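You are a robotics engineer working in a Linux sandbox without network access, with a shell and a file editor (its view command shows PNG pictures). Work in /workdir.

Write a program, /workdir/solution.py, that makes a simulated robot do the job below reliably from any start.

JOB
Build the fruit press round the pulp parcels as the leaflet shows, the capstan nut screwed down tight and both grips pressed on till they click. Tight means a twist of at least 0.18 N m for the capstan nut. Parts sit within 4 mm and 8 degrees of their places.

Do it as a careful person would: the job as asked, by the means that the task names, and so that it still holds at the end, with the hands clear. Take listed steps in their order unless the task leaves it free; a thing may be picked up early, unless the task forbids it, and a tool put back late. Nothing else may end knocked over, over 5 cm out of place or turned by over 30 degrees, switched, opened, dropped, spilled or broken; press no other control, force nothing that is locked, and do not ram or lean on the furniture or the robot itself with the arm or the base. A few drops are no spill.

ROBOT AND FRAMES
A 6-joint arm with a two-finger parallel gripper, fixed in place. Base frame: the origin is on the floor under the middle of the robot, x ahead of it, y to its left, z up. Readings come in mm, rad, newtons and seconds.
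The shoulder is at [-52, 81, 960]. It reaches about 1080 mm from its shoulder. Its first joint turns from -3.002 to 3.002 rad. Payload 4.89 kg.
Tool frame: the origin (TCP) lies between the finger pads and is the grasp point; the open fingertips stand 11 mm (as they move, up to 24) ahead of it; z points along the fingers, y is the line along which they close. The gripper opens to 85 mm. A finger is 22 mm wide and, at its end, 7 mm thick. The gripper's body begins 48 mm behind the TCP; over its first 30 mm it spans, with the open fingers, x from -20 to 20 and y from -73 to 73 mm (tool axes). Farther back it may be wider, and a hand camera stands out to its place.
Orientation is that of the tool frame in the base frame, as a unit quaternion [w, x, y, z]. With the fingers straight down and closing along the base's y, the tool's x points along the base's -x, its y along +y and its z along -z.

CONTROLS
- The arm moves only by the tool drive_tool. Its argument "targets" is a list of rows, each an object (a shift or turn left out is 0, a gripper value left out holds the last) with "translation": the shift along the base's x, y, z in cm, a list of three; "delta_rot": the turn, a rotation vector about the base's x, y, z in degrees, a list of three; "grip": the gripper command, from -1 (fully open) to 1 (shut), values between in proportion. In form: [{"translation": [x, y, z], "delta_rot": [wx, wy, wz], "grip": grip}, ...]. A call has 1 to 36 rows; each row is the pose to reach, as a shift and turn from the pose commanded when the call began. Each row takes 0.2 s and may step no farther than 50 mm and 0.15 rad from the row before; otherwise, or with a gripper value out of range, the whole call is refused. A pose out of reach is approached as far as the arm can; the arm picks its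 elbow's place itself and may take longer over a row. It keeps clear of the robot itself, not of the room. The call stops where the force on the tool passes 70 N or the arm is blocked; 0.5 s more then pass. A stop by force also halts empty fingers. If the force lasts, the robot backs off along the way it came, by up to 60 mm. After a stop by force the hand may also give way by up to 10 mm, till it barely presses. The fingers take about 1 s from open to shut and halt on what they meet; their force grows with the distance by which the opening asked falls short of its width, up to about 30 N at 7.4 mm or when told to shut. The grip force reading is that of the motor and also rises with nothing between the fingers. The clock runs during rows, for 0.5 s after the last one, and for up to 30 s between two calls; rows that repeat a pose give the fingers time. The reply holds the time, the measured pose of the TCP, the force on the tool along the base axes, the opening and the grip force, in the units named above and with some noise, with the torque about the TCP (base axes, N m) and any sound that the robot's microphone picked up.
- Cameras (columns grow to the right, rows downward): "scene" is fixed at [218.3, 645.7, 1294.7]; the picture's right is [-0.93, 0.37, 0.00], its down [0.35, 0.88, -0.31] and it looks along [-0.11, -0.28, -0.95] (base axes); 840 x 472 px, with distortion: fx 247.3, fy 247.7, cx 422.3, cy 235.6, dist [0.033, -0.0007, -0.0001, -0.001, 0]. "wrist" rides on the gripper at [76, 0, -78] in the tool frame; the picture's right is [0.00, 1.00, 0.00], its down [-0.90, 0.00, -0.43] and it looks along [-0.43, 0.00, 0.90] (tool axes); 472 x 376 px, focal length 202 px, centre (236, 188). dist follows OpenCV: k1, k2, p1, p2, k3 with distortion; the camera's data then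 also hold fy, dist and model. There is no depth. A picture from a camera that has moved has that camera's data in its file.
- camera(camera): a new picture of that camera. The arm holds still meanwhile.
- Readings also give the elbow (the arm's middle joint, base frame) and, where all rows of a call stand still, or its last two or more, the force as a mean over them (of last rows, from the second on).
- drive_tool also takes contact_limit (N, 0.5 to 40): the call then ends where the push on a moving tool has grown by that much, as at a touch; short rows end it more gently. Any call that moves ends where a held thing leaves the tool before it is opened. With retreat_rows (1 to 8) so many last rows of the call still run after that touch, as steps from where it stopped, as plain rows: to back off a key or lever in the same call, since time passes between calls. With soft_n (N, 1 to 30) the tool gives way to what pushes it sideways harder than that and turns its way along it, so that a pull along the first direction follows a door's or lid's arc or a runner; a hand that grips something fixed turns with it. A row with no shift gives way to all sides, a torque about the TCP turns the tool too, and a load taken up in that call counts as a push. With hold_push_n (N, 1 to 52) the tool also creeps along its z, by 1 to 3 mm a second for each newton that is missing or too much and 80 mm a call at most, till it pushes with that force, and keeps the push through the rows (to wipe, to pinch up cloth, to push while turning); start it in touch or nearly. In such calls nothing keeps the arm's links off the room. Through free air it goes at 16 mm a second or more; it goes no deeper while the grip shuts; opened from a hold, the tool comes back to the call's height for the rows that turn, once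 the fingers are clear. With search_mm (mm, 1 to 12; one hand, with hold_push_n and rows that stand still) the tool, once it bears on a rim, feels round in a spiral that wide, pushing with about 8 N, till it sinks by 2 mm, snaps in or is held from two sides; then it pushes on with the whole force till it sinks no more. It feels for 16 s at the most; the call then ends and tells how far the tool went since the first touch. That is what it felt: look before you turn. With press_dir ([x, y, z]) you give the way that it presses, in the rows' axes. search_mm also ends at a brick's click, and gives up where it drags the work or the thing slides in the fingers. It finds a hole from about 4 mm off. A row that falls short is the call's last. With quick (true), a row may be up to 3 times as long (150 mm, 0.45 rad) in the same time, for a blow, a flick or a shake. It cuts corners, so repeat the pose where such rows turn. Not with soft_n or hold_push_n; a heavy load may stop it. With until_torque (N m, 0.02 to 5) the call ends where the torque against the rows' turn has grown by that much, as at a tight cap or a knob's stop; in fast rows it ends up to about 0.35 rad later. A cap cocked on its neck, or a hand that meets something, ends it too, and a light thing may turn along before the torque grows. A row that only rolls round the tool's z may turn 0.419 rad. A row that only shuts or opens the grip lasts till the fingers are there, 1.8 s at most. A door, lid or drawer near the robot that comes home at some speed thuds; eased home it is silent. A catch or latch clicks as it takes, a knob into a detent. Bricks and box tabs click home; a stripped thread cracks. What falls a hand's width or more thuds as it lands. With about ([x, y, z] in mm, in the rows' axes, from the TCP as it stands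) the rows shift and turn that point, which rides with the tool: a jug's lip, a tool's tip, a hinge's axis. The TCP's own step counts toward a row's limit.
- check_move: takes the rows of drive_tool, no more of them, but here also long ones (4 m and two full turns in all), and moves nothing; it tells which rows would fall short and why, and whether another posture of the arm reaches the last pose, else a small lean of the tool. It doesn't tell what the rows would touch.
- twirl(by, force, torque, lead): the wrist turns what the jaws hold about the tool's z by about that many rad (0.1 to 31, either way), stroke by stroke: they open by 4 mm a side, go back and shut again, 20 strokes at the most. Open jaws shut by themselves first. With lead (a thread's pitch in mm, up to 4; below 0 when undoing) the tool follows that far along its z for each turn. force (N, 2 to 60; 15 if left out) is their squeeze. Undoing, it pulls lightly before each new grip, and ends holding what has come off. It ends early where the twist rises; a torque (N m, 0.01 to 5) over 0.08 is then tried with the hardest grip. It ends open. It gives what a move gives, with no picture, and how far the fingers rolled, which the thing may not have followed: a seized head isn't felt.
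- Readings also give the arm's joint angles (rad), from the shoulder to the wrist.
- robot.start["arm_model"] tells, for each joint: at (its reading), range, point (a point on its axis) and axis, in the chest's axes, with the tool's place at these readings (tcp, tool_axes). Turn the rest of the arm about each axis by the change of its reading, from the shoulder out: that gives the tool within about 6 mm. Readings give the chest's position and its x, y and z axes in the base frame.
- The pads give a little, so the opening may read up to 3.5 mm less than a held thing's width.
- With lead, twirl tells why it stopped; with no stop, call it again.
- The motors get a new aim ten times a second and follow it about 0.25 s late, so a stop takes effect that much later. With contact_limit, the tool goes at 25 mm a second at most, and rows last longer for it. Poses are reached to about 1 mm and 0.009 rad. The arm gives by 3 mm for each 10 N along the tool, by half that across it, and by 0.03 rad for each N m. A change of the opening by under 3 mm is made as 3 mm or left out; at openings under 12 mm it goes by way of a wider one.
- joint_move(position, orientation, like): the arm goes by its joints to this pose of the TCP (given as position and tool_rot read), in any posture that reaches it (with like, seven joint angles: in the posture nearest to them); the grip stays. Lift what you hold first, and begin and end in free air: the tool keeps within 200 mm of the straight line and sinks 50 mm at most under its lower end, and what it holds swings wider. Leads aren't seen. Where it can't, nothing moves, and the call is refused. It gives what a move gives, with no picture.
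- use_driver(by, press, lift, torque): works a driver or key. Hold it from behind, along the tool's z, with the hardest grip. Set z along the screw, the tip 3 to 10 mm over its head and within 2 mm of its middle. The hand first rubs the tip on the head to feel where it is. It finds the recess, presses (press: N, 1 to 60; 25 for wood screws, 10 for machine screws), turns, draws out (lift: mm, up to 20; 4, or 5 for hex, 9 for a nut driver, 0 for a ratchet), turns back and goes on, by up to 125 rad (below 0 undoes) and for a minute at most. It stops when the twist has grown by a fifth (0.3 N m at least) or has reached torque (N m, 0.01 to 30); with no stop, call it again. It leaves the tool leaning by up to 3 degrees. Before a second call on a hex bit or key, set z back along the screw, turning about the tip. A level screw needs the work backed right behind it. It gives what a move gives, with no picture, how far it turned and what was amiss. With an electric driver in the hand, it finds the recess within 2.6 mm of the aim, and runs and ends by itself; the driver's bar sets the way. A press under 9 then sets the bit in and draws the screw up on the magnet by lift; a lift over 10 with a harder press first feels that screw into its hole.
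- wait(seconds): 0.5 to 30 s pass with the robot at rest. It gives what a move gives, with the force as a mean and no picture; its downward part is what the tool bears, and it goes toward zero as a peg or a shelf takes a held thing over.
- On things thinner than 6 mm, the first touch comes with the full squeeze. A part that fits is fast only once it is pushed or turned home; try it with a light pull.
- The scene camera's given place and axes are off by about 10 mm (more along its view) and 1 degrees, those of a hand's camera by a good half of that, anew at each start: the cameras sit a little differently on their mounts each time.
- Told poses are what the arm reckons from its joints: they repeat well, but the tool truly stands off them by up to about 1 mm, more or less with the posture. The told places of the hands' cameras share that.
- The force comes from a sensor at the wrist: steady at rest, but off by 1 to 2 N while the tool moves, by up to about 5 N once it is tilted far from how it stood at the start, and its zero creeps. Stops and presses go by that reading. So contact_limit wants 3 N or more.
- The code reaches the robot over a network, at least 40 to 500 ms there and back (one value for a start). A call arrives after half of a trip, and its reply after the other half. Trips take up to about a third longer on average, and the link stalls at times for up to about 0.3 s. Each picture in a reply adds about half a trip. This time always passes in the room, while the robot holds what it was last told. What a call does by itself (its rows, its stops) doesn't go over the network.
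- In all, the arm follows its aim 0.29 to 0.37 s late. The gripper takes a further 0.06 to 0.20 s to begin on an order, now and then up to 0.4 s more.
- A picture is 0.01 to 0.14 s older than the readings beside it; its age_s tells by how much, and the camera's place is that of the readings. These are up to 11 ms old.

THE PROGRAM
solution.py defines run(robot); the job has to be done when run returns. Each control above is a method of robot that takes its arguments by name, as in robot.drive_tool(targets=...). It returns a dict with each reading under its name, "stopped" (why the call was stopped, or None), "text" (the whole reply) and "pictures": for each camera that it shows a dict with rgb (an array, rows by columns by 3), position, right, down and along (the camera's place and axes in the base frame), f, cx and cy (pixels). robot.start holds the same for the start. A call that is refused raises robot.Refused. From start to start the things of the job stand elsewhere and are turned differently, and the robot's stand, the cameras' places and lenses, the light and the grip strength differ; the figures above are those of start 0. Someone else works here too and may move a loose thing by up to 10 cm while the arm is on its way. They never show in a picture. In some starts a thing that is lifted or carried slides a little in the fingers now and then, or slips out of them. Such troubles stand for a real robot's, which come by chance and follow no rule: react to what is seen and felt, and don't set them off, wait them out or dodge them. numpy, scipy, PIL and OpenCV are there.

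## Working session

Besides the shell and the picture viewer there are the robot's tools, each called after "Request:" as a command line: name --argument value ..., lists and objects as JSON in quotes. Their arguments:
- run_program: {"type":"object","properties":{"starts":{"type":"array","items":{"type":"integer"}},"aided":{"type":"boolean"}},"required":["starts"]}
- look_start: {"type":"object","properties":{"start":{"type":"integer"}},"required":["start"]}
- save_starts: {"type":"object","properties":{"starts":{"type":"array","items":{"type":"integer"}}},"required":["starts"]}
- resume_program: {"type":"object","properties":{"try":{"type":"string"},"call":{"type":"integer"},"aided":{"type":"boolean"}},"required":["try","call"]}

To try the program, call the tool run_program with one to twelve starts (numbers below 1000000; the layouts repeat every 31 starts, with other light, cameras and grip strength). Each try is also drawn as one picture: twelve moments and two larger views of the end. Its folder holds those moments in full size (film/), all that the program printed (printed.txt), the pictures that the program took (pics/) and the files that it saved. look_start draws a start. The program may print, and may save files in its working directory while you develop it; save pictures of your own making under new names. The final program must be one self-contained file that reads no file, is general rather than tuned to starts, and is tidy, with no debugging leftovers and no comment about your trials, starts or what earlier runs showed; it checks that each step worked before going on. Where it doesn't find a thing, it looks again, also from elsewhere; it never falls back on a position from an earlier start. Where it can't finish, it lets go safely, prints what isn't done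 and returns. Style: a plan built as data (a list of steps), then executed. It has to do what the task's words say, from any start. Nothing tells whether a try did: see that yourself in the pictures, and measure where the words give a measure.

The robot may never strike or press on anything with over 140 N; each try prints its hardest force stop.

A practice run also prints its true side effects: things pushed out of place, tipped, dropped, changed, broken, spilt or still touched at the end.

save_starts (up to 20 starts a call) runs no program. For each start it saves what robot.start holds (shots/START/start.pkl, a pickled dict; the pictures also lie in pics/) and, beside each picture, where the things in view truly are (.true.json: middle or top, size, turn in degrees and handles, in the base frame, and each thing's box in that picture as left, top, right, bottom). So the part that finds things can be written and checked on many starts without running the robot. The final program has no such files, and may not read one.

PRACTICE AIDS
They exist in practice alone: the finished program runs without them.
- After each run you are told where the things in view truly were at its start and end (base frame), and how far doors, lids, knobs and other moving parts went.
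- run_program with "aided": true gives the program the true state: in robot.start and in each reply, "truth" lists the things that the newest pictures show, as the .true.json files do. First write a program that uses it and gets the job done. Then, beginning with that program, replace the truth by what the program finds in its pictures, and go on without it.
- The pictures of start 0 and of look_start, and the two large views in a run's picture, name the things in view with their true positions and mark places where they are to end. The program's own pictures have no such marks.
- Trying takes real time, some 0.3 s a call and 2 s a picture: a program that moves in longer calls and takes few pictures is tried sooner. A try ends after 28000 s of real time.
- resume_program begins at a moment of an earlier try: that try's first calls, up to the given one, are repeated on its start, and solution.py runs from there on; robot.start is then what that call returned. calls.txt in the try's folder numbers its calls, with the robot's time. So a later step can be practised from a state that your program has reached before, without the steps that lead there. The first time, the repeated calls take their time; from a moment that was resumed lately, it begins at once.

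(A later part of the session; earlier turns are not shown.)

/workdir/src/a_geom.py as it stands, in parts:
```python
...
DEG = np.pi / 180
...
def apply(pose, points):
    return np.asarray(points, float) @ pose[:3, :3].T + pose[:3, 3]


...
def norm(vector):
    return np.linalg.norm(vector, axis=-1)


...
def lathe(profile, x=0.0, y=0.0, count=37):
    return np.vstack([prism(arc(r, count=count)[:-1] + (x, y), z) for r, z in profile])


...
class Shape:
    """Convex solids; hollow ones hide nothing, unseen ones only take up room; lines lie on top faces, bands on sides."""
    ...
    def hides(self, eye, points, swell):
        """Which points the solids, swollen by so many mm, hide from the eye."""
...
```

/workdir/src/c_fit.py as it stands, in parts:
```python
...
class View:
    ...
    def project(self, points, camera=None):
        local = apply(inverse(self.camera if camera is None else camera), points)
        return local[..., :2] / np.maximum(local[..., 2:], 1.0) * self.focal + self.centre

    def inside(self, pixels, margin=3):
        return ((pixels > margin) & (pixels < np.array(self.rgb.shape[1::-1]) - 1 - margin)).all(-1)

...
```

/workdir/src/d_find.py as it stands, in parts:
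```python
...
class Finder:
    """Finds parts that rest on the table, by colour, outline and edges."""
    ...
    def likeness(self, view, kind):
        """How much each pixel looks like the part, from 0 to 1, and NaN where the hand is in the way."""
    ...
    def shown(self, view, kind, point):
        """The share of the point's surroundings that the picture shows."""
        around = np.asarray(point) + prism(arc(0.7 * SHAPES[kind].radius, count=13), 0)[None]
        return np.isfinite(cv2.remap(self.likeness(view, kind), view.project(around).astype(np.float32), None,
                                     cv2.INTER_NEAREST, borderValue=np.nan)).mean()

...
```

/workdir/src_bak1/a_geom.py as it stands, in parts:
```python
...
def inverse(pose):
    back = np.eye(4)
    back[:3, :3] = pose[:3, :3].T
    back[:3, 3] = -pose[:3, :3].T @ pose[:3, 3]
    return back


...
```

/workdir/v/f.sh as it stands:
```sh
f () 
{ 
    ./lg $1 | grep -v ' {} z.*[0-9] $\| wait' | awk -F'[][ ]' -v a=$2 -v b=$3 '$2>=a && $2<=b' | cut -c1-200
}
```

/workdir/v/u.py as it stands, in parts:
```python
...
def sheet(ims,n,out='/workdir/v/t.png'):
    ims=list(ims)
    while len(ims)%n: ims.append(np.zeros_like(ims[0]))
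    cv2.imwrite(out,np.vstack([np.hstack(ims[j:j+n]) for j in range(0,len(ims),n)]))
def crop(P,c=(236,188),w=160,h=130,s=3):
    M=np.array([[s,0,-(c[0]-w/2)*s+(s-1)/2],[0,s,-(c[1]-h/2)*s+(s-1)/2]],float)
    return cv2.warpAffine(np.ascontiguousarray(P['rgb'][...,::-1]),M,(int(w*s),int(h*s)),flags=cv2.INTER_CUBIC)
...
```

Request:
run_program --starts '[1,2,6,13,9,0]' --aided true

```text
start 1: the program ran to its end; ended at 632 s after 291 calls; force stops 0; side effects: none; picture: runs/036_start1/film.png
truly, at the start (base frame, mm): fruit press pan middle [763.0, 103.0, 846.0], turned -96.0 degrees; drain disc middle [618.0, 305.0, 758.0], turned -95.0 degrees; pulp parcel middle [752.0, 285.0, 769.0], turned -102.0 degrees; basket half middle [557.0, 485.0, 782.0], turned -100.0 degrees; locking staple middle [555.0, -313.0, 769.0], turned -94.0 degrees; pressing board middle [551.0, -74.0, 757.0], turned -100.0 degrees; pressing block middle [654.0, -319.0, 752.0], turned 9.0 degrees; pulp parcel middle [861.0, 372.0, 769.0], turned -63.0 degrees; basket half middle [744.0, 602.0, 782.0], turned -57.0 degrees; locking staple middle [553.0, -352.0, 769.0], turned -94.0 degrees; pressing board middle [675.0, -143.0, 757.0], turned 100.0 degrees; pressing block middle [775.0, -92.0, 752.0], turned 157.0 degrees; pressure plate middle [876.0, -249.0, 749.0], turned 13.0 degrees; capstan nut middle [811.0, -396.0, 754.0], turned -154.0 degrees; wooden grip middle [615.0, -468.0, 752.0], turned 85.0 degrees; wooden grip middle [542.0, 145.0, 752.0], turned 114.0 degrees
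truly, at the end (base frame, mm): fruit press pan middle [763.0, 103.0, 846.0], turned -96.0 degrees; drain disc middle [597.0, 237.0, 758.0], turned -32.0 degrees; pulp parcel middle [752.0, 285.0, 769.0], turned -102.0 degrees; basket half middle [554.0, 487.0, 782.0], turned -100.0 degrees; locking staple middle [555.0, -313.0, 769.0], turned -94.0 degrees; pressing board middle [550.0, -73.0, 757.0], turned -99.0 degrees; pressing block middle [654.0, -319.0, 752.0], turned 9.0 degrees; pulp parcel middle [861.0, 372.0, 769.0], turned -63.0 degrees; basket half middle [744.0, 602.0, 782.0], turned -57.0 degrees; locking staple middle [553.0, -352.0, 769.0], turned -94.0 degrees; pressing board middle [626.0, -171.0, 757.0], turned -96.0 degrees; pressing block middle [775.0, -92.0, 752.0], turned 157.0 degrees; pressure plate middle [876.0, -249.0, 749.0], turned 13.0 degrees; capstan nut middle [811.0, -396.0, 754.0], turned -154.0 degrees; wooden grip middle [615.0, -468.0, 752.0], turned 85.0 degrees; staple block middle [554.0, -333.0, 750.0], turned -94.0 degrees
The press is built.

start 2: the program ran to its end; ended at 857 s after 334 calls; force stops 0; side effects: none; picture: runs/036_start2/film.png
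truly, at the start (base frame, mm): fruit press pan middle [701.0, 162.0, 846.0], turned -103.0 degrees; drain disc middle [642.0, 400.0, 758.0], turned -77.0 degrees; pulp parcel middle [882.0, 635.0, 769.0], turned 3.0 degrees; basket half middle [678.0, 612.0, 782.0], turned 76.0 degrees; locking staple middle [602.0, -268.0, 769.0], turned -123.0 degrees; pressing board middle [601.0, -51.0, 757.0], turned -58.0 degrees; pressing block middle [639.0, -176.0, 752.0], turned 97.0 degrees; pulp parcel middle [867.0, 376.0, 769.0], turned -177.0 degrees; basket half middle [818.0, 454.0, 782.0], turned 3.0 degrees; locking staple middle [580.0, -301.0, 769.0], turned -123.0 degrees; pressing board middle [711.0, -44.0, 757.0], turned -80.0 degrees; pressing block middle [849.0, -81.0, 752.0], turned -177.0 degrees; pressure plate middle [968.0, -177.0, 749.0], turned -114.0 degrees; capstan nut middle [892.0, -302.0, 754.0], turned 8.0 degrees; wooden grip middle [840.0, -221.0, 752.0], turned 69.0 degrees; wooden grip middle [892.0, 22.0, 752.0], turned -108.0 degrees
truly, at the end (base frame, mm): fruit press pan middle [701.0, 162.0, 846.0], turned -103.0 degrees; drain disc middle [641.0, 400.0, 758.0], turned -77.0 degrees; pulp parcel middle [882.0, 635.0, 769.0], turned 3.0 degrees; basket half middle [718.0, 447.0, 785.0], turned 58.0 degrees; pressing board middle [601.0, -51.0, 757.0], turned -58.0 degrees; pressing block middle [626.0, -175.0, 752.0], turned 94.0 degrees; pulp parcel middle [867.0, 376.0, 769.0], turned -177.0 degrees; basket half middle [822.0, 440.0, 782.0], turned 5.0 degrees; pressing board middle [711.0, -44.0, 757.0], turned -80.0 degrees; pressing block middle [849.0, -81.0, 752.0], turned -177.0 degrees; capstan nut middle [898.0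, -302.0, 754.0], turned 11.0 degrees; wooden grip middle [840.0, -221.0, 752.0], turned 69.0 degrees; wooden grip middle [892.0, 22.0, 752.0], turned -108.0 degrees; leaflet middle [1089.0, 251.0, 873.0], turned -93.0 degrees
The press is built.

start 6: the program ran to its end; ended at 935 s after 341 calls; force stops 0; side effects: none; picture: runs/036_start6/film.png
truly, at the start (base frame, mm): fruit press pan middle [641.0, -373.0, 846.0], turned -141.0 degrees; drain disc middle [667.0, -118.0, 758.0], turned -130.0 degrees; pulp parcel middle [748.0, -220.0, 769.0], turned -139.0 degrees; basket half middle [887.0, 87.0, 782.0], turned -117.0 degrees; locking staple middle [277.0, -552.0, 769.0], turned -133.0 degrees; pressing board middle [396.0, -396.0, 757.0], turned -135.0 degrees; pressing block middle [382.0, -611.0, 752.0], turned -133.0 degrees; pulp parcel middle [891.0, -239.0, 769.0], turned -139.0 degrees; basket half middle [1010.0, -91.0, 782.0], turned 95.0 degrees; locking staple middle [250.0, -582.0, 769.0], turned -133.0 degrees; pressing board middle [509.0, -557.0, 757.0], turned -158.0 degrees; pressing block middle [565.0, -644.0, 752.0], turned 158.0 degrees; pressure plate middle [514.0, -760.0, 749.0], turned 160.0 degrees; capstan nut middle [172.0, -636.0, 754.0], turned -54.0 degrees; wooden grip middle [545.0, -224.0, 752.0], turned 166.0 degrees; wooden grip middle [359.0, -497.0, 752.0], turned 179.0 degrees
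truly, at the end (base frame, mm): fruit press pan middle [641.0, -373.0, 846.0], turned -141.0 degrees; drain disc middle [650.0, -129.0, 758.0], turned 179.0 degrees; pulp parcel middle [748.0, -220.0, 769.0], turned -139.0 degrees; basket half middle [887.0, 87.0, 782.0], turned -117.0 degrees; locking staple middle [277.0, -552.0, 769.0], turned -133.0 degrees; pressing board middle [396.0, -396.0, 757.0], turned -135.0 degrees; pressing block middle [380.0, -612.0, 752.0], turned -134.0 degrees; pulp parcel middle [891.0, -239.0, 769.0], turned -139.0 degrees; basket half middle [1010.0, -91.0, 782.0], turned 95.0 degrees; locking staple middle [250.0, -582.0, 769.0], turned -133.0 degrees; pressing board middle [485.0, -519.0, 757.0], turned -145.0 degrees; pressing block middle [565.0, -644.0, 752.0], turned 158.0 degrees; pressure plate middle [514.0, -760.0, 749.0], turned 160.0 degrees; capstan nut middle [172.0, -636.0, 754.0], turned -54.0 degrees; wooden grip middle [545.0, -224.0, 752.0], turned 166.0 degrees; wooden grip middle [359.0, -497.0, 752.0], turned 179.0 degrees
The press is built.

start 13: the program ran to its end; ended at 911 s after 382 calls; force stops 0; side effects: none; picture: runs/036_start13/film.png
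truly, at the start (base frame, mm): fruit press pan middle [697.0, 81.0, 846.0], turned 97.0 degrees; drain disc middle [562.0, 291.0, 758.0], turned -8.0 degrees; pulp parcel middle [493.0, 128.0, 769.0], turned 77.0 degrees; basket half middle [535.0, 514.0, 782.0], turned 140.0 degrees; locking staple middle [492.0, -269.0, 769.0], turned -76.0 degrees; pressing board middle [494.0, -160.0, 757.0], turned 167.0 degrees; pressing block middle [763.0, -164.0, 752.0], turned 56.0 degrees; pulp parcel middle [730.0, 281.0, 769.0], turned 45.0 degrees; basket half middle [794.0, 498.0, 782.0], turned 27.0 degrees; locking staple middle [501.0, -307.0, 769.0], turned -76.0 degrees; pressing board middle [862.0, -328.0, 757.0], turned -167.0 degrees; pressing block middle [499.0, 11.0, 752.0], turned -159.0 degrees; pressure plate middle [602.0, -529.0, 749.0], turned -40.0 degrees; capstan nut middle [591.0, -233.0, 754.0], turned -92.0 degrees; wooden grip middle [631.0, -115.0, 752.0], turned 173.0 degrees; wooden grip middle [677.0, -272.0, 752.0], turned 34.0 degrees
truly, at the end (base frame, mm): fruit press pan middle [697.0, 81.0, 846.0], turned 97.0 degrees; drain disc middle [562.0, 291.0, 758.0], turned -8.0 degrees; pulp parcel middle [493.0, 128.0, 769.0], turned 77.0 degrees; basket half middle [693.0, -398.0, 782.0], turned 98.0 degrees; locking staple middle [492.0, -269.0, 769.0], turned -76.0 degrees; pressing board middle [494.0, -160.0, 757.0], turned 167.0 degrees; pressing block middle [763.0, -164.0, 752.0], turned 56.0 degrees; pulp parcel middle [730.0, 281.0, 769.0], turned 45.0 degrees; basket half middle [794.0, 498.0, 782.0], turned 27.0 degrees; locking staple middle [501.0, -307.0, 769.0], turned -76.0 degrees; pressing board middle [862.0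, -328.0, 757.0], turned -167.0 degrees; pressing block middle [499.0, 11.0, 752.0], turned -159.0 degrees; pressure plate middle [658.0, 429.0, 749.0], turned 140.0 degrees; capstan nut middle [591.0, -233.0, 754.0], turned -92.0 degrees; wooden grip middle [631.0, -115.0, 752.0], turned 173.0 degrees; wooden grip middle [677.0, -272.0, 752.0], turned 34.0 degrees
The press is built.

start 9: the program ran to its end; ended at 604 s after 273 calls; force stops 0; side effects: none; picture: runs/036_start9/film.png
truly, at the start (base frame, mm): fruit press pan middle [624.0, 45.0, 846.0], turned -178.0 degrees; drain disc middle [563.0, 380.0, 758.0], turned -90.0 degrees; pulp parcel middle [463.0, 71.0, 769.0], turned 89.0 degrees; basket half middle [637.0, 545.0, 782.0], turned -23.0 degrees; locking staple middle [572.0, -306.0, 769.0], turned -128.0 degrees; pressing board middle [500.0, -161.0, 757.0], turned 3.0 degrees; pressing block middle [747.0, -138.0, 752.0], turned 172.0 degrees; pulp parcel middle [728.0, 254.0, 769.0], turned 24.0 degrees; basket half middle [728.0, 387.0, 782.0], turned -179.0 degrees; locking staple middle [547.0, -337.0, 769.0], turned -128.0 degrees; pressing board middle [606.0, -174.0, 757.0], turned -94.0 degrees; pressing block middle [783.0, 48.0, 752.0], turned -176.0 degrees; pressure plate middle [841.0, -264.0, 749.0], turned -5.0 degrees; capstan nut middle [693.0, -295.0, 754.0], turned 72.0 degrees; wooden grip middle [457.0, -283.0, 752.0], turned 23.0 degrees; wooden grip middle [842.0, -180.0, 752.0], turned 32.0 degrees
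truly, at the end (base frame, mm): fruit press pan middle [624.0, 45.0, 846.0], turned -178.0 degrees; drain disc middle [563.0, 380.0, 758.0], turned -90.0 degrees; pulp parcel middle [463.0, 71.0, 769.0], turned 89.0 degrees; basket half middle [637.0, 545.0, 782.0], turned -23.0 degrees; locking staple middle [572.0, -306.0, 769.0], turned -128.0 degrees; pressing board middle [500.0, -161.0, 757.0], turned 3.0 degrees; pressing block middle [747.0, -138.0, 752.0], turned 172.0 degrees; pulp parcel middle [728.0, 254.0, 769.0], turned 24.0 degrees; basket half middle [728.0, 387.0, 782.0], turned -179.0 degrees; locking staple middle [547.0, -337.0, 769.0], turned -128.0 degrees; pressing board middle [606.0, -174.0, 757.0], turned -94.0 degrees; pressing block middle [783.0, 48.0, 752.0], turned -176.0 degrees; pressure plate middle [841.0, -264.0, 749.0], turned -5.0 degrees; capstan nut middle [693.0, -295.0, 754.0], turned 72.0 degrees; wooden grip middle [457.0, -283.0, 752.0], turned 23.0 degrees; wooden grip middle [590.0, 117.0, 751.0], turned -91.0 degrees
The press is built.

start 0: the program ran to its end; ended at 820 s after 287 calls; force stops 0; side effects: press nut on the floor; picture: runs/036_start0/film.png
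truly, at the start (base frame, mm): fruit press pan middle [566.0, 495.0, 846.0], turned -45.0 degrees; drain disc middle [273.0, 569.0, 758.0], turned -111.0 degrees; pulp parcel middle [429.0, 605.0, 769.0], turned -71.0 degrees; basket half middle [154.0, 732.0, 782.0], turned 150.0 degrees; locking staple middle [793.0, 204.0, 769.0], turned -11.0 degrees; pressing board middle [537.0, 287.0, 757.0], turned -56.0 degrees; pressing block middle [644.0, 633.0, 752.0], turned -121.0 degrees; pulp parcel middle [452.0, 754.0, 769.0], turned 139.0 degrees; basket half middle [311.0, 751.0, 782.0], turned -57.0 degrees; locking staple middle [832.0, 196.0, 769.0], turned -11.0 degrees; pressing board middle [825.0, 452.0, 757.0], turned 43.0 degrees; pressing block middle [755.0, 83.0, 752.0], turned -165.0 degrees; pressure plate middle [869.0, 336.0, 749.0], turned 69.0 degrees; capstan nut middle [910.0, 42.0, 754.0], turned 149.0 degrees; wooden grip middle [754.0, 279.0, 752.0], turned 161.0 degrees; wooden grip middle [680.0, 408.0, 752.0], turned -105.0 degrees
truly, at the end (base frame, mm): fruit press pan middle [566.0, 495.0, 846.0], turned -45.0 degrees; drain disc middle [273.0, 569.0, 758.0], turned -111.0 degrees; pulp parcel middle [429.0, 605.0, 769.0], turned -71.0 degrees; basket half middle [154.0, 732.0, 782.0], turned 150.0 degrees; locking staple middle [793.0, 204.0, 769.0], turned -11.0 degrees; pressing board middle [622.0, 231.0, 757.0], turned -60.0 degrees; pressing block middle [644.0, 633.0, 752.0], turned -121.0 degrees; pulp parcel middle [452.0, 754.0, 769.0], turned 139.0 degrees; basket half middle [311.0, 751.0, 782.0], turned -57.0 degrees; locking staple middle [832.0, 196.0, 769.0], turned -11.0 degrees; pressing board middle [825.0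, 452.0, 757.0], turned 43.0 degrees; pressing block middle [755.0, 83.0, 752.0], turned -165.0 degrees; pressure plate middle [869.0, 336.0, 749.0], turned 69.0 degrees; wooden grip middle [754.0, 279.0, 752.0], turned 161.0 degrees; wooden grip middle [680.0, 408.0, 752.0], turned -105.0 degrees
The press is built.
```

```bash
cd /workdir; cat > v/dr <<'E'
#!/bin/bash
# compact drill log
/workdir/v/tr $1 ${2:-0} 400 | grep -v "DRILL.* up \|stands after 0" | sed -E 's/ cam (high|low)//; s/ at \[[^]]*\] r/ r/; s/(fallen [a-z]+) score ([0-9.]+) lean ([0-9]+) bottom ([0-9.-]+).*/F \2 L\3 b\4/; s/move [a-z]+ lean [0-9]+ cost/mv/; s/ -> \[[^]]*\]//; s/back \[[^]]*\]/bk/; s/!!!!! Setback (the )?/!/; s/DRILL ([a-z]+) stands after/\1 OK/; s/ r [0-9]+$//; s/ b0.0//' | sed -E 's/^\[[0-9]+\] (F|[a-z]+ OK)/\1/' | tr '\n' '|' | sed 's/\(OK [0-9]*\)|/\1\n/g' | cut -c1-${3:-700}
echo
E
chmod +x v/dr; for s in 1 2 6 13 9 0; do echo "== $s"; v/dr 036_start$s; done
```

```text
== 1
F 1.16 L144|[54] mv 18.2 tilt 57 w 4 bk tilt 53 lean 41|[56] !disc needs another grasp|[58] mv 18.2 tilt 56 w 4 bk tilt 52 lean 41|F 1.08 L0|disc OK 2
F 1.12 L144|[97] mv 16.7 tilt 60 w 4 bk tilt 54 lean 39|F 1.04 L143|[120] mv 17.0 tilt 59 w 4 bk tilt 54 lean 44|F 1.06 L0|disc OK 2
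F 1.07 L90|[160] mv 12.0 tilt 3 w 35 tilt 51 lean 39|F 1.13 L0|board OK 1
F 1.15 L90|[198] mv 14.7 tilt 8 w 12 tilt 54 lean 36|F 1.21 L0|board OK 1
F 1.21 L132|[236] mv 15.1 tilt 42 w 12 bk tilt 54 lean 36|F 1.19 L0|board OK 1
F 1.19 L132|[275] mv 14.8 tilt 42 w 12 bk tilt 54 lean 36|

== 2
F 1.09 L180|[63] mv 33.8 tilt 60 w 84 tilt 55 lean 66|F 1.18 L0|plate OK 1
F 1.12 L180|[100] mv 34.0 tilt 41 w 84 tilt 72 lean 68|F 1.16 L0|plate OK 1
F 1.10 L180|[136] mv 33.3 tilt 42 w 84 tilt 72 lean 66|F 1.18 L0|plate OK 1
F 1.08 L180|[172] mv 33.9 tilt 41 w 84 tilt 69 lean 70|F 1.20 L0|plate OK 1
F 1.19 L90|[209] mv 22.0 tilt 35 w 10 bk tilt 51 lean 8|F 1.10 L0|half OK 1
F 1.14 L90|[248] mv 18.9 tilt 46 w 10 bk tilt 54 lean 7|F 1.11 L0|half OK 1
F 1.20 L90|[287] mv 21.9 tilt 49 w 10 bk tilt 50 lean 8|F 1.13 L0|half OK 1
F 0.33 L111|F 0.95 L2|

== 6
F 1.08 L0|F 1.11 L86|[81] mv 15.0 tilt 6 w 12 tilt 52 lean 40|F 1.16 L0|board OK 1
F 1.19 L132|[120] mv 15.3 tilt 42 w 12 bk tilt 53 lean 38|F 1.23 L0|board OK 1
F 1.11 L132|[160] mv 15.3 tilt 42 w 12 bk tilt 51 lean 42|F 1.15 L0|board OK 1
F 1.19 L131|[199] mv 15.0 tilt 41 w 12 bk tilt 54 lean 41|F 1.20 L0|F 1.20 L144|[238] mv 17.8 tilt 54 w 4 bk tilt 52 lean 38|F 1.15 L0|disc OK 1
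F 1.17 L144|[277] mv 15.8 tilt 58 w 4 bk tilt 54 lean 36|F 1.14 L0|disc OK 1
F 1.08 L144|[317] mv 16.4 tilt 58 w 4 bk tilt 52 lean 39|F 1.15 L0|disc OK 1

== 13
F 0.86 L93|F 0.29 L89|[60] mv 14.4 tilt 39 w 10 bk tilt 52 lean 7|F 1.04 L180|[83] mv 28.0 tilt 62 w 10 tilt 33 lean 90|F 1.23 L90|[104] mv 12.9 tilt 38 w 10 bk tilt 52 lean 7|F 1.11 L0|half OK 3
F 1.05 L0|F 1.13 L90|F 1.25 L90|[167] mv 15.5 tilt 25 w 10 bk tilt 56 lean 19|F 1.10 L0|half OK 1
F 1.12 L90|F 1.06 L90|[213] mv 17.1 tilt 36 w 10 bk tilt 51 lean 8|F 1.01 L180|F 1.19 L180|[253] mv 31.2 tilt 54 w 84 tilt 55 lean 72|F 1.25 L0|plate OK 1
[281] SLIP|F 1.21 L0|F 1.23 L180|[307] mv 29.6 tilt 58 w 84 tilt 55 lean 67|F 1.24 L0|plate OK 1
F 1.18 L180|[344] mv 31.5 tilt 43 w 84 tilt 69 lean 67|F 1.24 L0|plate OK 1
F 1.19 L0|

== 9
F 1.06 L85|[54] mv 9.5 tilt 26 w 23 tilt 35 lean 146|F 1.04 L0|grip OK 1
F 1.10 L0|F 0.16 L85 b146.9|F 0.00 L86|F 0.00 L86|F 0.00 L86|F 0.00 L86|F 0.15 L67 b163.9|F 0.28 L19 b160.5|F 0.23 L64 b25.5|F 0.27 L27 b111.9|F 0.33 L15 b148.4|F 0.15 L36 b218.9|[184] !!!!! Trouble a grip was not found|F 0.22 L50 b146.2|F 0.00 L86|F 0.00 L86|F 0.00 L86|F 0.00 L86|F 0.14 L67 b162.4|F 0.30 L84 b143.0|F 0.18 L61 b23.7|F 0.32 L25 b110.9|F 0.00 L86|F 0.33 L14 b152.9|F 0.22 L3 b106.6|[272] !!!!! Trouble a grip was not found|

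== 0
F 1.25 L132|[54] mv 14.3 tilt 42 w 12 bk tilt 54 lean 36|F 1.21 L0|board OK 1
F 1.30 L132|[93] mv 14.5 tilt 48 w 12 bk tilt 53 lean 37|F 1.16 L0|board OK 1
F 1.25 L130|F 1.22 L130|[138] mv 15.6 tilt 41 w 12 bk tilt 52 lean 39|F 1.18 L0|board OK 1
F 1.19 L132|[177] mv 14.9 tilt 42 w 12 bk tilt 54 lean 36|F 1.20 L0|board OK 1
F 0.00 L0|F 0.00 L0|F 0.00 L0|F 0.00 L0|F 0.00 L0|F 0.00 L0|F 0.00 L0|F 0.00 L0|F 0.26 L141|F 0.00 L0|[286] !!!!! Trouble a nut was not found|
```

```bash
cd /workdir; . v/f.sh; f 036_start0 190 215 | cut -c1-180; cd v; cat > p.py <<'E'
from env import *
V,st=loadrun('036_start9');pt=np.array([590,117,751.]);ims=[];F=Finder(740,st['tint']);pan=st['press'][0][1]
for n,v in V.items():
    if 95<n<185 and v.inside(v.project(pt),30) and F.shown(v,'grip',pt)>.8 and not Shape([lathe([(94,52),(98,67)])]).hides(apply(inverse(pan),v.camera[:3,3]),apply(inverse(pan),pt[None]),0)[0]:
        d=v.camera[:3,3]-pt;print(n,'el %.0f d %.0f'%(np.arcsin(d[2]/norm(d))/DEG,norm(d)),end='; ');ims.append(u.crop(dict(rgb=v.rgb),v.project(pt),90,70,3))
u.sheet(ims[:10],5)
E
python3 p.py
```

```text
[191 506s] {cl: 6.0} z 784.6 F [1.4, 2.8, 1.7] T [-0.28, 0.25, -0.3] op 20.3 0.0 
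[192 509s] put_down -> None
[199 526s] fallen board score 1.20 lean 0 bottom 0.0 at [622. 231. 758.] up [0. 0. 1.] cpu 0
[199 526s] seek board -> None
[199 526s] DRILL board stands after 1
[199 526s] DRILL nut stands after 0
[201 532s] recheck nut True [0.4 -0.6 -0.7] [0. 0. -0.1] ag 0.78 at [910. 42. 755.]
[203 537s] {cl: 6.0} z 779.0 F [1.0, 1.1, 0.7] T [-0.13, 0.12, -0.15] op 44.8 0.0 
[205 541s] {cl: 18.0} z 803.6 F [0.7, 0.9, -2.1] T [-0.14, 0.05, -0.15] op 28.3 29.6 
[206 541s] held nut True [0.5 -0.2 0.1] [0.1 -0.1 -0.] ag 0.79 n 324 fits 2 op 28.3 Fz -2.1
[210 556s] {} z 890.1 F [0.7, 3.1, 1.4] T [-0.25, 0.16, -0.44] op 85.0 0.0 heard: thud
104 el 58 d 319; 108 el 40 d 374; 110 el 52 d 462; 112 el 82 d 369; 142 el 35 d 418; 154 el 78 d 327; 156 el 52 d 345; 160 el 58 d 281; 172 el 61 d 273; 174 el 74 d 281; 178 el 53 d 301; 180 el 65 d 411; 184 el 59 d 396; 
```

View /workdir/v/t.png

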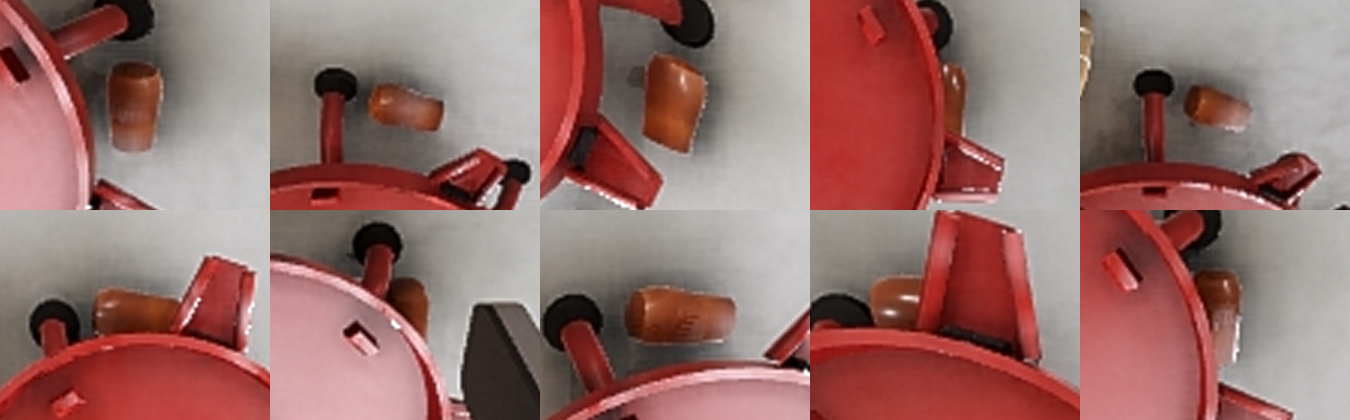

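```bash
cd /workdir/v; cat > p.py <<'E'
from env import *
V,st=loadrun('036_start9');pt=np.array([590,117,751.]);ims=[];F=Finder(740,st['tint']);pan=st['press'][0][1]
for n in (104,108,110,142,160,172,178):
    v=V[n];logs=np.log(v.rgb.astype('f4')+4);t=-np.diff(logs)-F.tint;free=np.isfinite(F.likeness(v,'grip'));grey=free&(np.abs(t).max(-1)<.06)&(logs[...,1]>4.2);L=logs[...,0]-np.median(logs[...,0][grey])
    x,y=v.project(pt).round().astype(int);c=np.dstack([t,L])[y-3:y+4,x-3:x+4].reshape(-1,3);print(n,np.median(c,0).round(2),c.std(0).round(2),'like %.2f'%np.mean(F.likeness(v,'grip')[y-3:y+4,x-3:x+4]))
print([n for n in V if n>95 and n<185])
E
python3 p.py; cat t9.py
```

```text
104 [ 0.63  0.3  -0.45] [0.09 0.08 0.11] like 0.37
108 [ 0.44  0.14 -0.34] [0.07 0.06 0.09] like 0.60
110 [ 0.76  0.57 -0.26] [0.05 0.06 0.04] like 0.27
142 [ 0.71  0.47 -0.35] [0.09 0.14 0.07] like 0.36
160 [ 0.8   0.57 -0.41] [0.1  0.13 0.13] like 0.16
172 [ 1.46  0.05 -0.74] [0.23 0.07 0.17] like 0.00
178 [ 0.78  0.58 -0.33] [0.06 0.09 0.07] like 0.21
[98, 104, 106, 108, 110, 112, 114, 116, 118, 120, 122, 124, 126, 128, 130, 132, 134, 136, 138, 140, 142, 144, 146, 148, 150, 152, 154, 156, 158, 160, 162, 164, 166, 168, 170, 172, 174, 176, 178, 180, 182, 184]
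from env import *
ims=[]
for s in map(int,sys.argv[1].split(',')):
    tag='025_start%d'%s;V,st=loadrun(tag);F=Finder(st['table'],st['tint']);F.top=st['top']
    for d in pickle.load(open(rundir(tag)+'/tosses.pkl','rb')):
        if len(sys.argv)>2 and d['kind'] not in sys.argv[2:]: continue
        vs=[V[c] for c in d['calls']];k=d['kind'];t0=time.time()
        known=[Thing(*t) for L in vs[0].meta['things'].values() for t in L if t[0] in SHAPES]
        b=F.find_fallen(vs,k,d['point'],220,known)
        mine=[t for t in d['truth'] if KIND.get(t['name'])==k]
        t=min(mine,key=lambda t:norm(np.array(t['centre'][:2])-d['point'][:2]))
        print(s,k,'%.2f'%b.score,(b.middle-t['centre']).round(),'tilt %.0f/%d'%(np.arccos(b.pose[2,2].clip(-1,1))/DEG,t['tilt']),'low %.1f'%(apply(b.pose,b.shape.hull)[:,2].min()-F.table),'%.0fs'%(time.time()-t0),flush=True)
        ims.append(cv2.resize(ov(vs[0],k,b.pose,c=vs[0].project(b.middle if b.score else np.array(t['centre'])),w=130,h=110,s=3),None,fx=.5,fy=.5,interpolation=cv2.INTER_AREA))
u.sheet(ims,8,'/workdir/v/t%s.png'%sys.argv[1][0])
```

```bash
cd /workdir; wc src/*; cat build.sh; ls runs | tail -20
```

```text
   239   1252   9831 src/a_geom.py
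   147   1016   7111 src/b_parts.py
    67    442   3063 src/base.py
   102    667   5767 src/c_fit.py
   361   2545  21274 src/d_find.py
   202   1040   8773 src/e_arm.py
   380   2913  21385 src/f_plan.py
   297   1967  16543 src/g_scene.py
   456   2406  22578 src/h_job.py
    21     45   1212 src/x1.py
    24    202   1503 src/x2.py
    16     75    724 src/x3.py
     8     33    356 src/x4.py
    25    113   1110 src/x5.py
    19    162   1345 src/x6.py
    35    298   1950 src/x7.py
    18     92    874 src/x8.py
    44    395   3170 src/x9.py
     2     56    329 src/xd.py
   108   1035   8239 src/z_debug.py
  2571  16754 137137 total
#!/bin/bash
# ./build.sh final | ./build.sh [STOP] [state.pkl] | EXTRA=src/x.py ./build.sh
cd /workdir; cat src/[a-h]_*.py > solution.py
if [ "$1" != final ]; then
  cat $EXTRA /dev/null src/z_debug.py >> solution.py
  echo "STOP = ${1:-None}" >> solution.py
  if [ -n "$2" ]; then python3 -c "
import pickle,sys;b=open('$2','rb').read();print('RESUME = pickle.loads(%r)'%b);print('resume at call',pickle.loads(b)['call'],file=sys.stderr)" >> solution.py; else echo "RESUME = None" >> solution.py; fi
fi
python3 -m py_compile solution.py
033_start2
033_start6
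034_start0
034_start1
034_start13
034_start2
034_start6
034_start9
035_start0
035_start1
035_start13
035_start2
035_start6
035_start9
036_start0
036_start1
036_start13
036_start2
036_start6
036_start9
```

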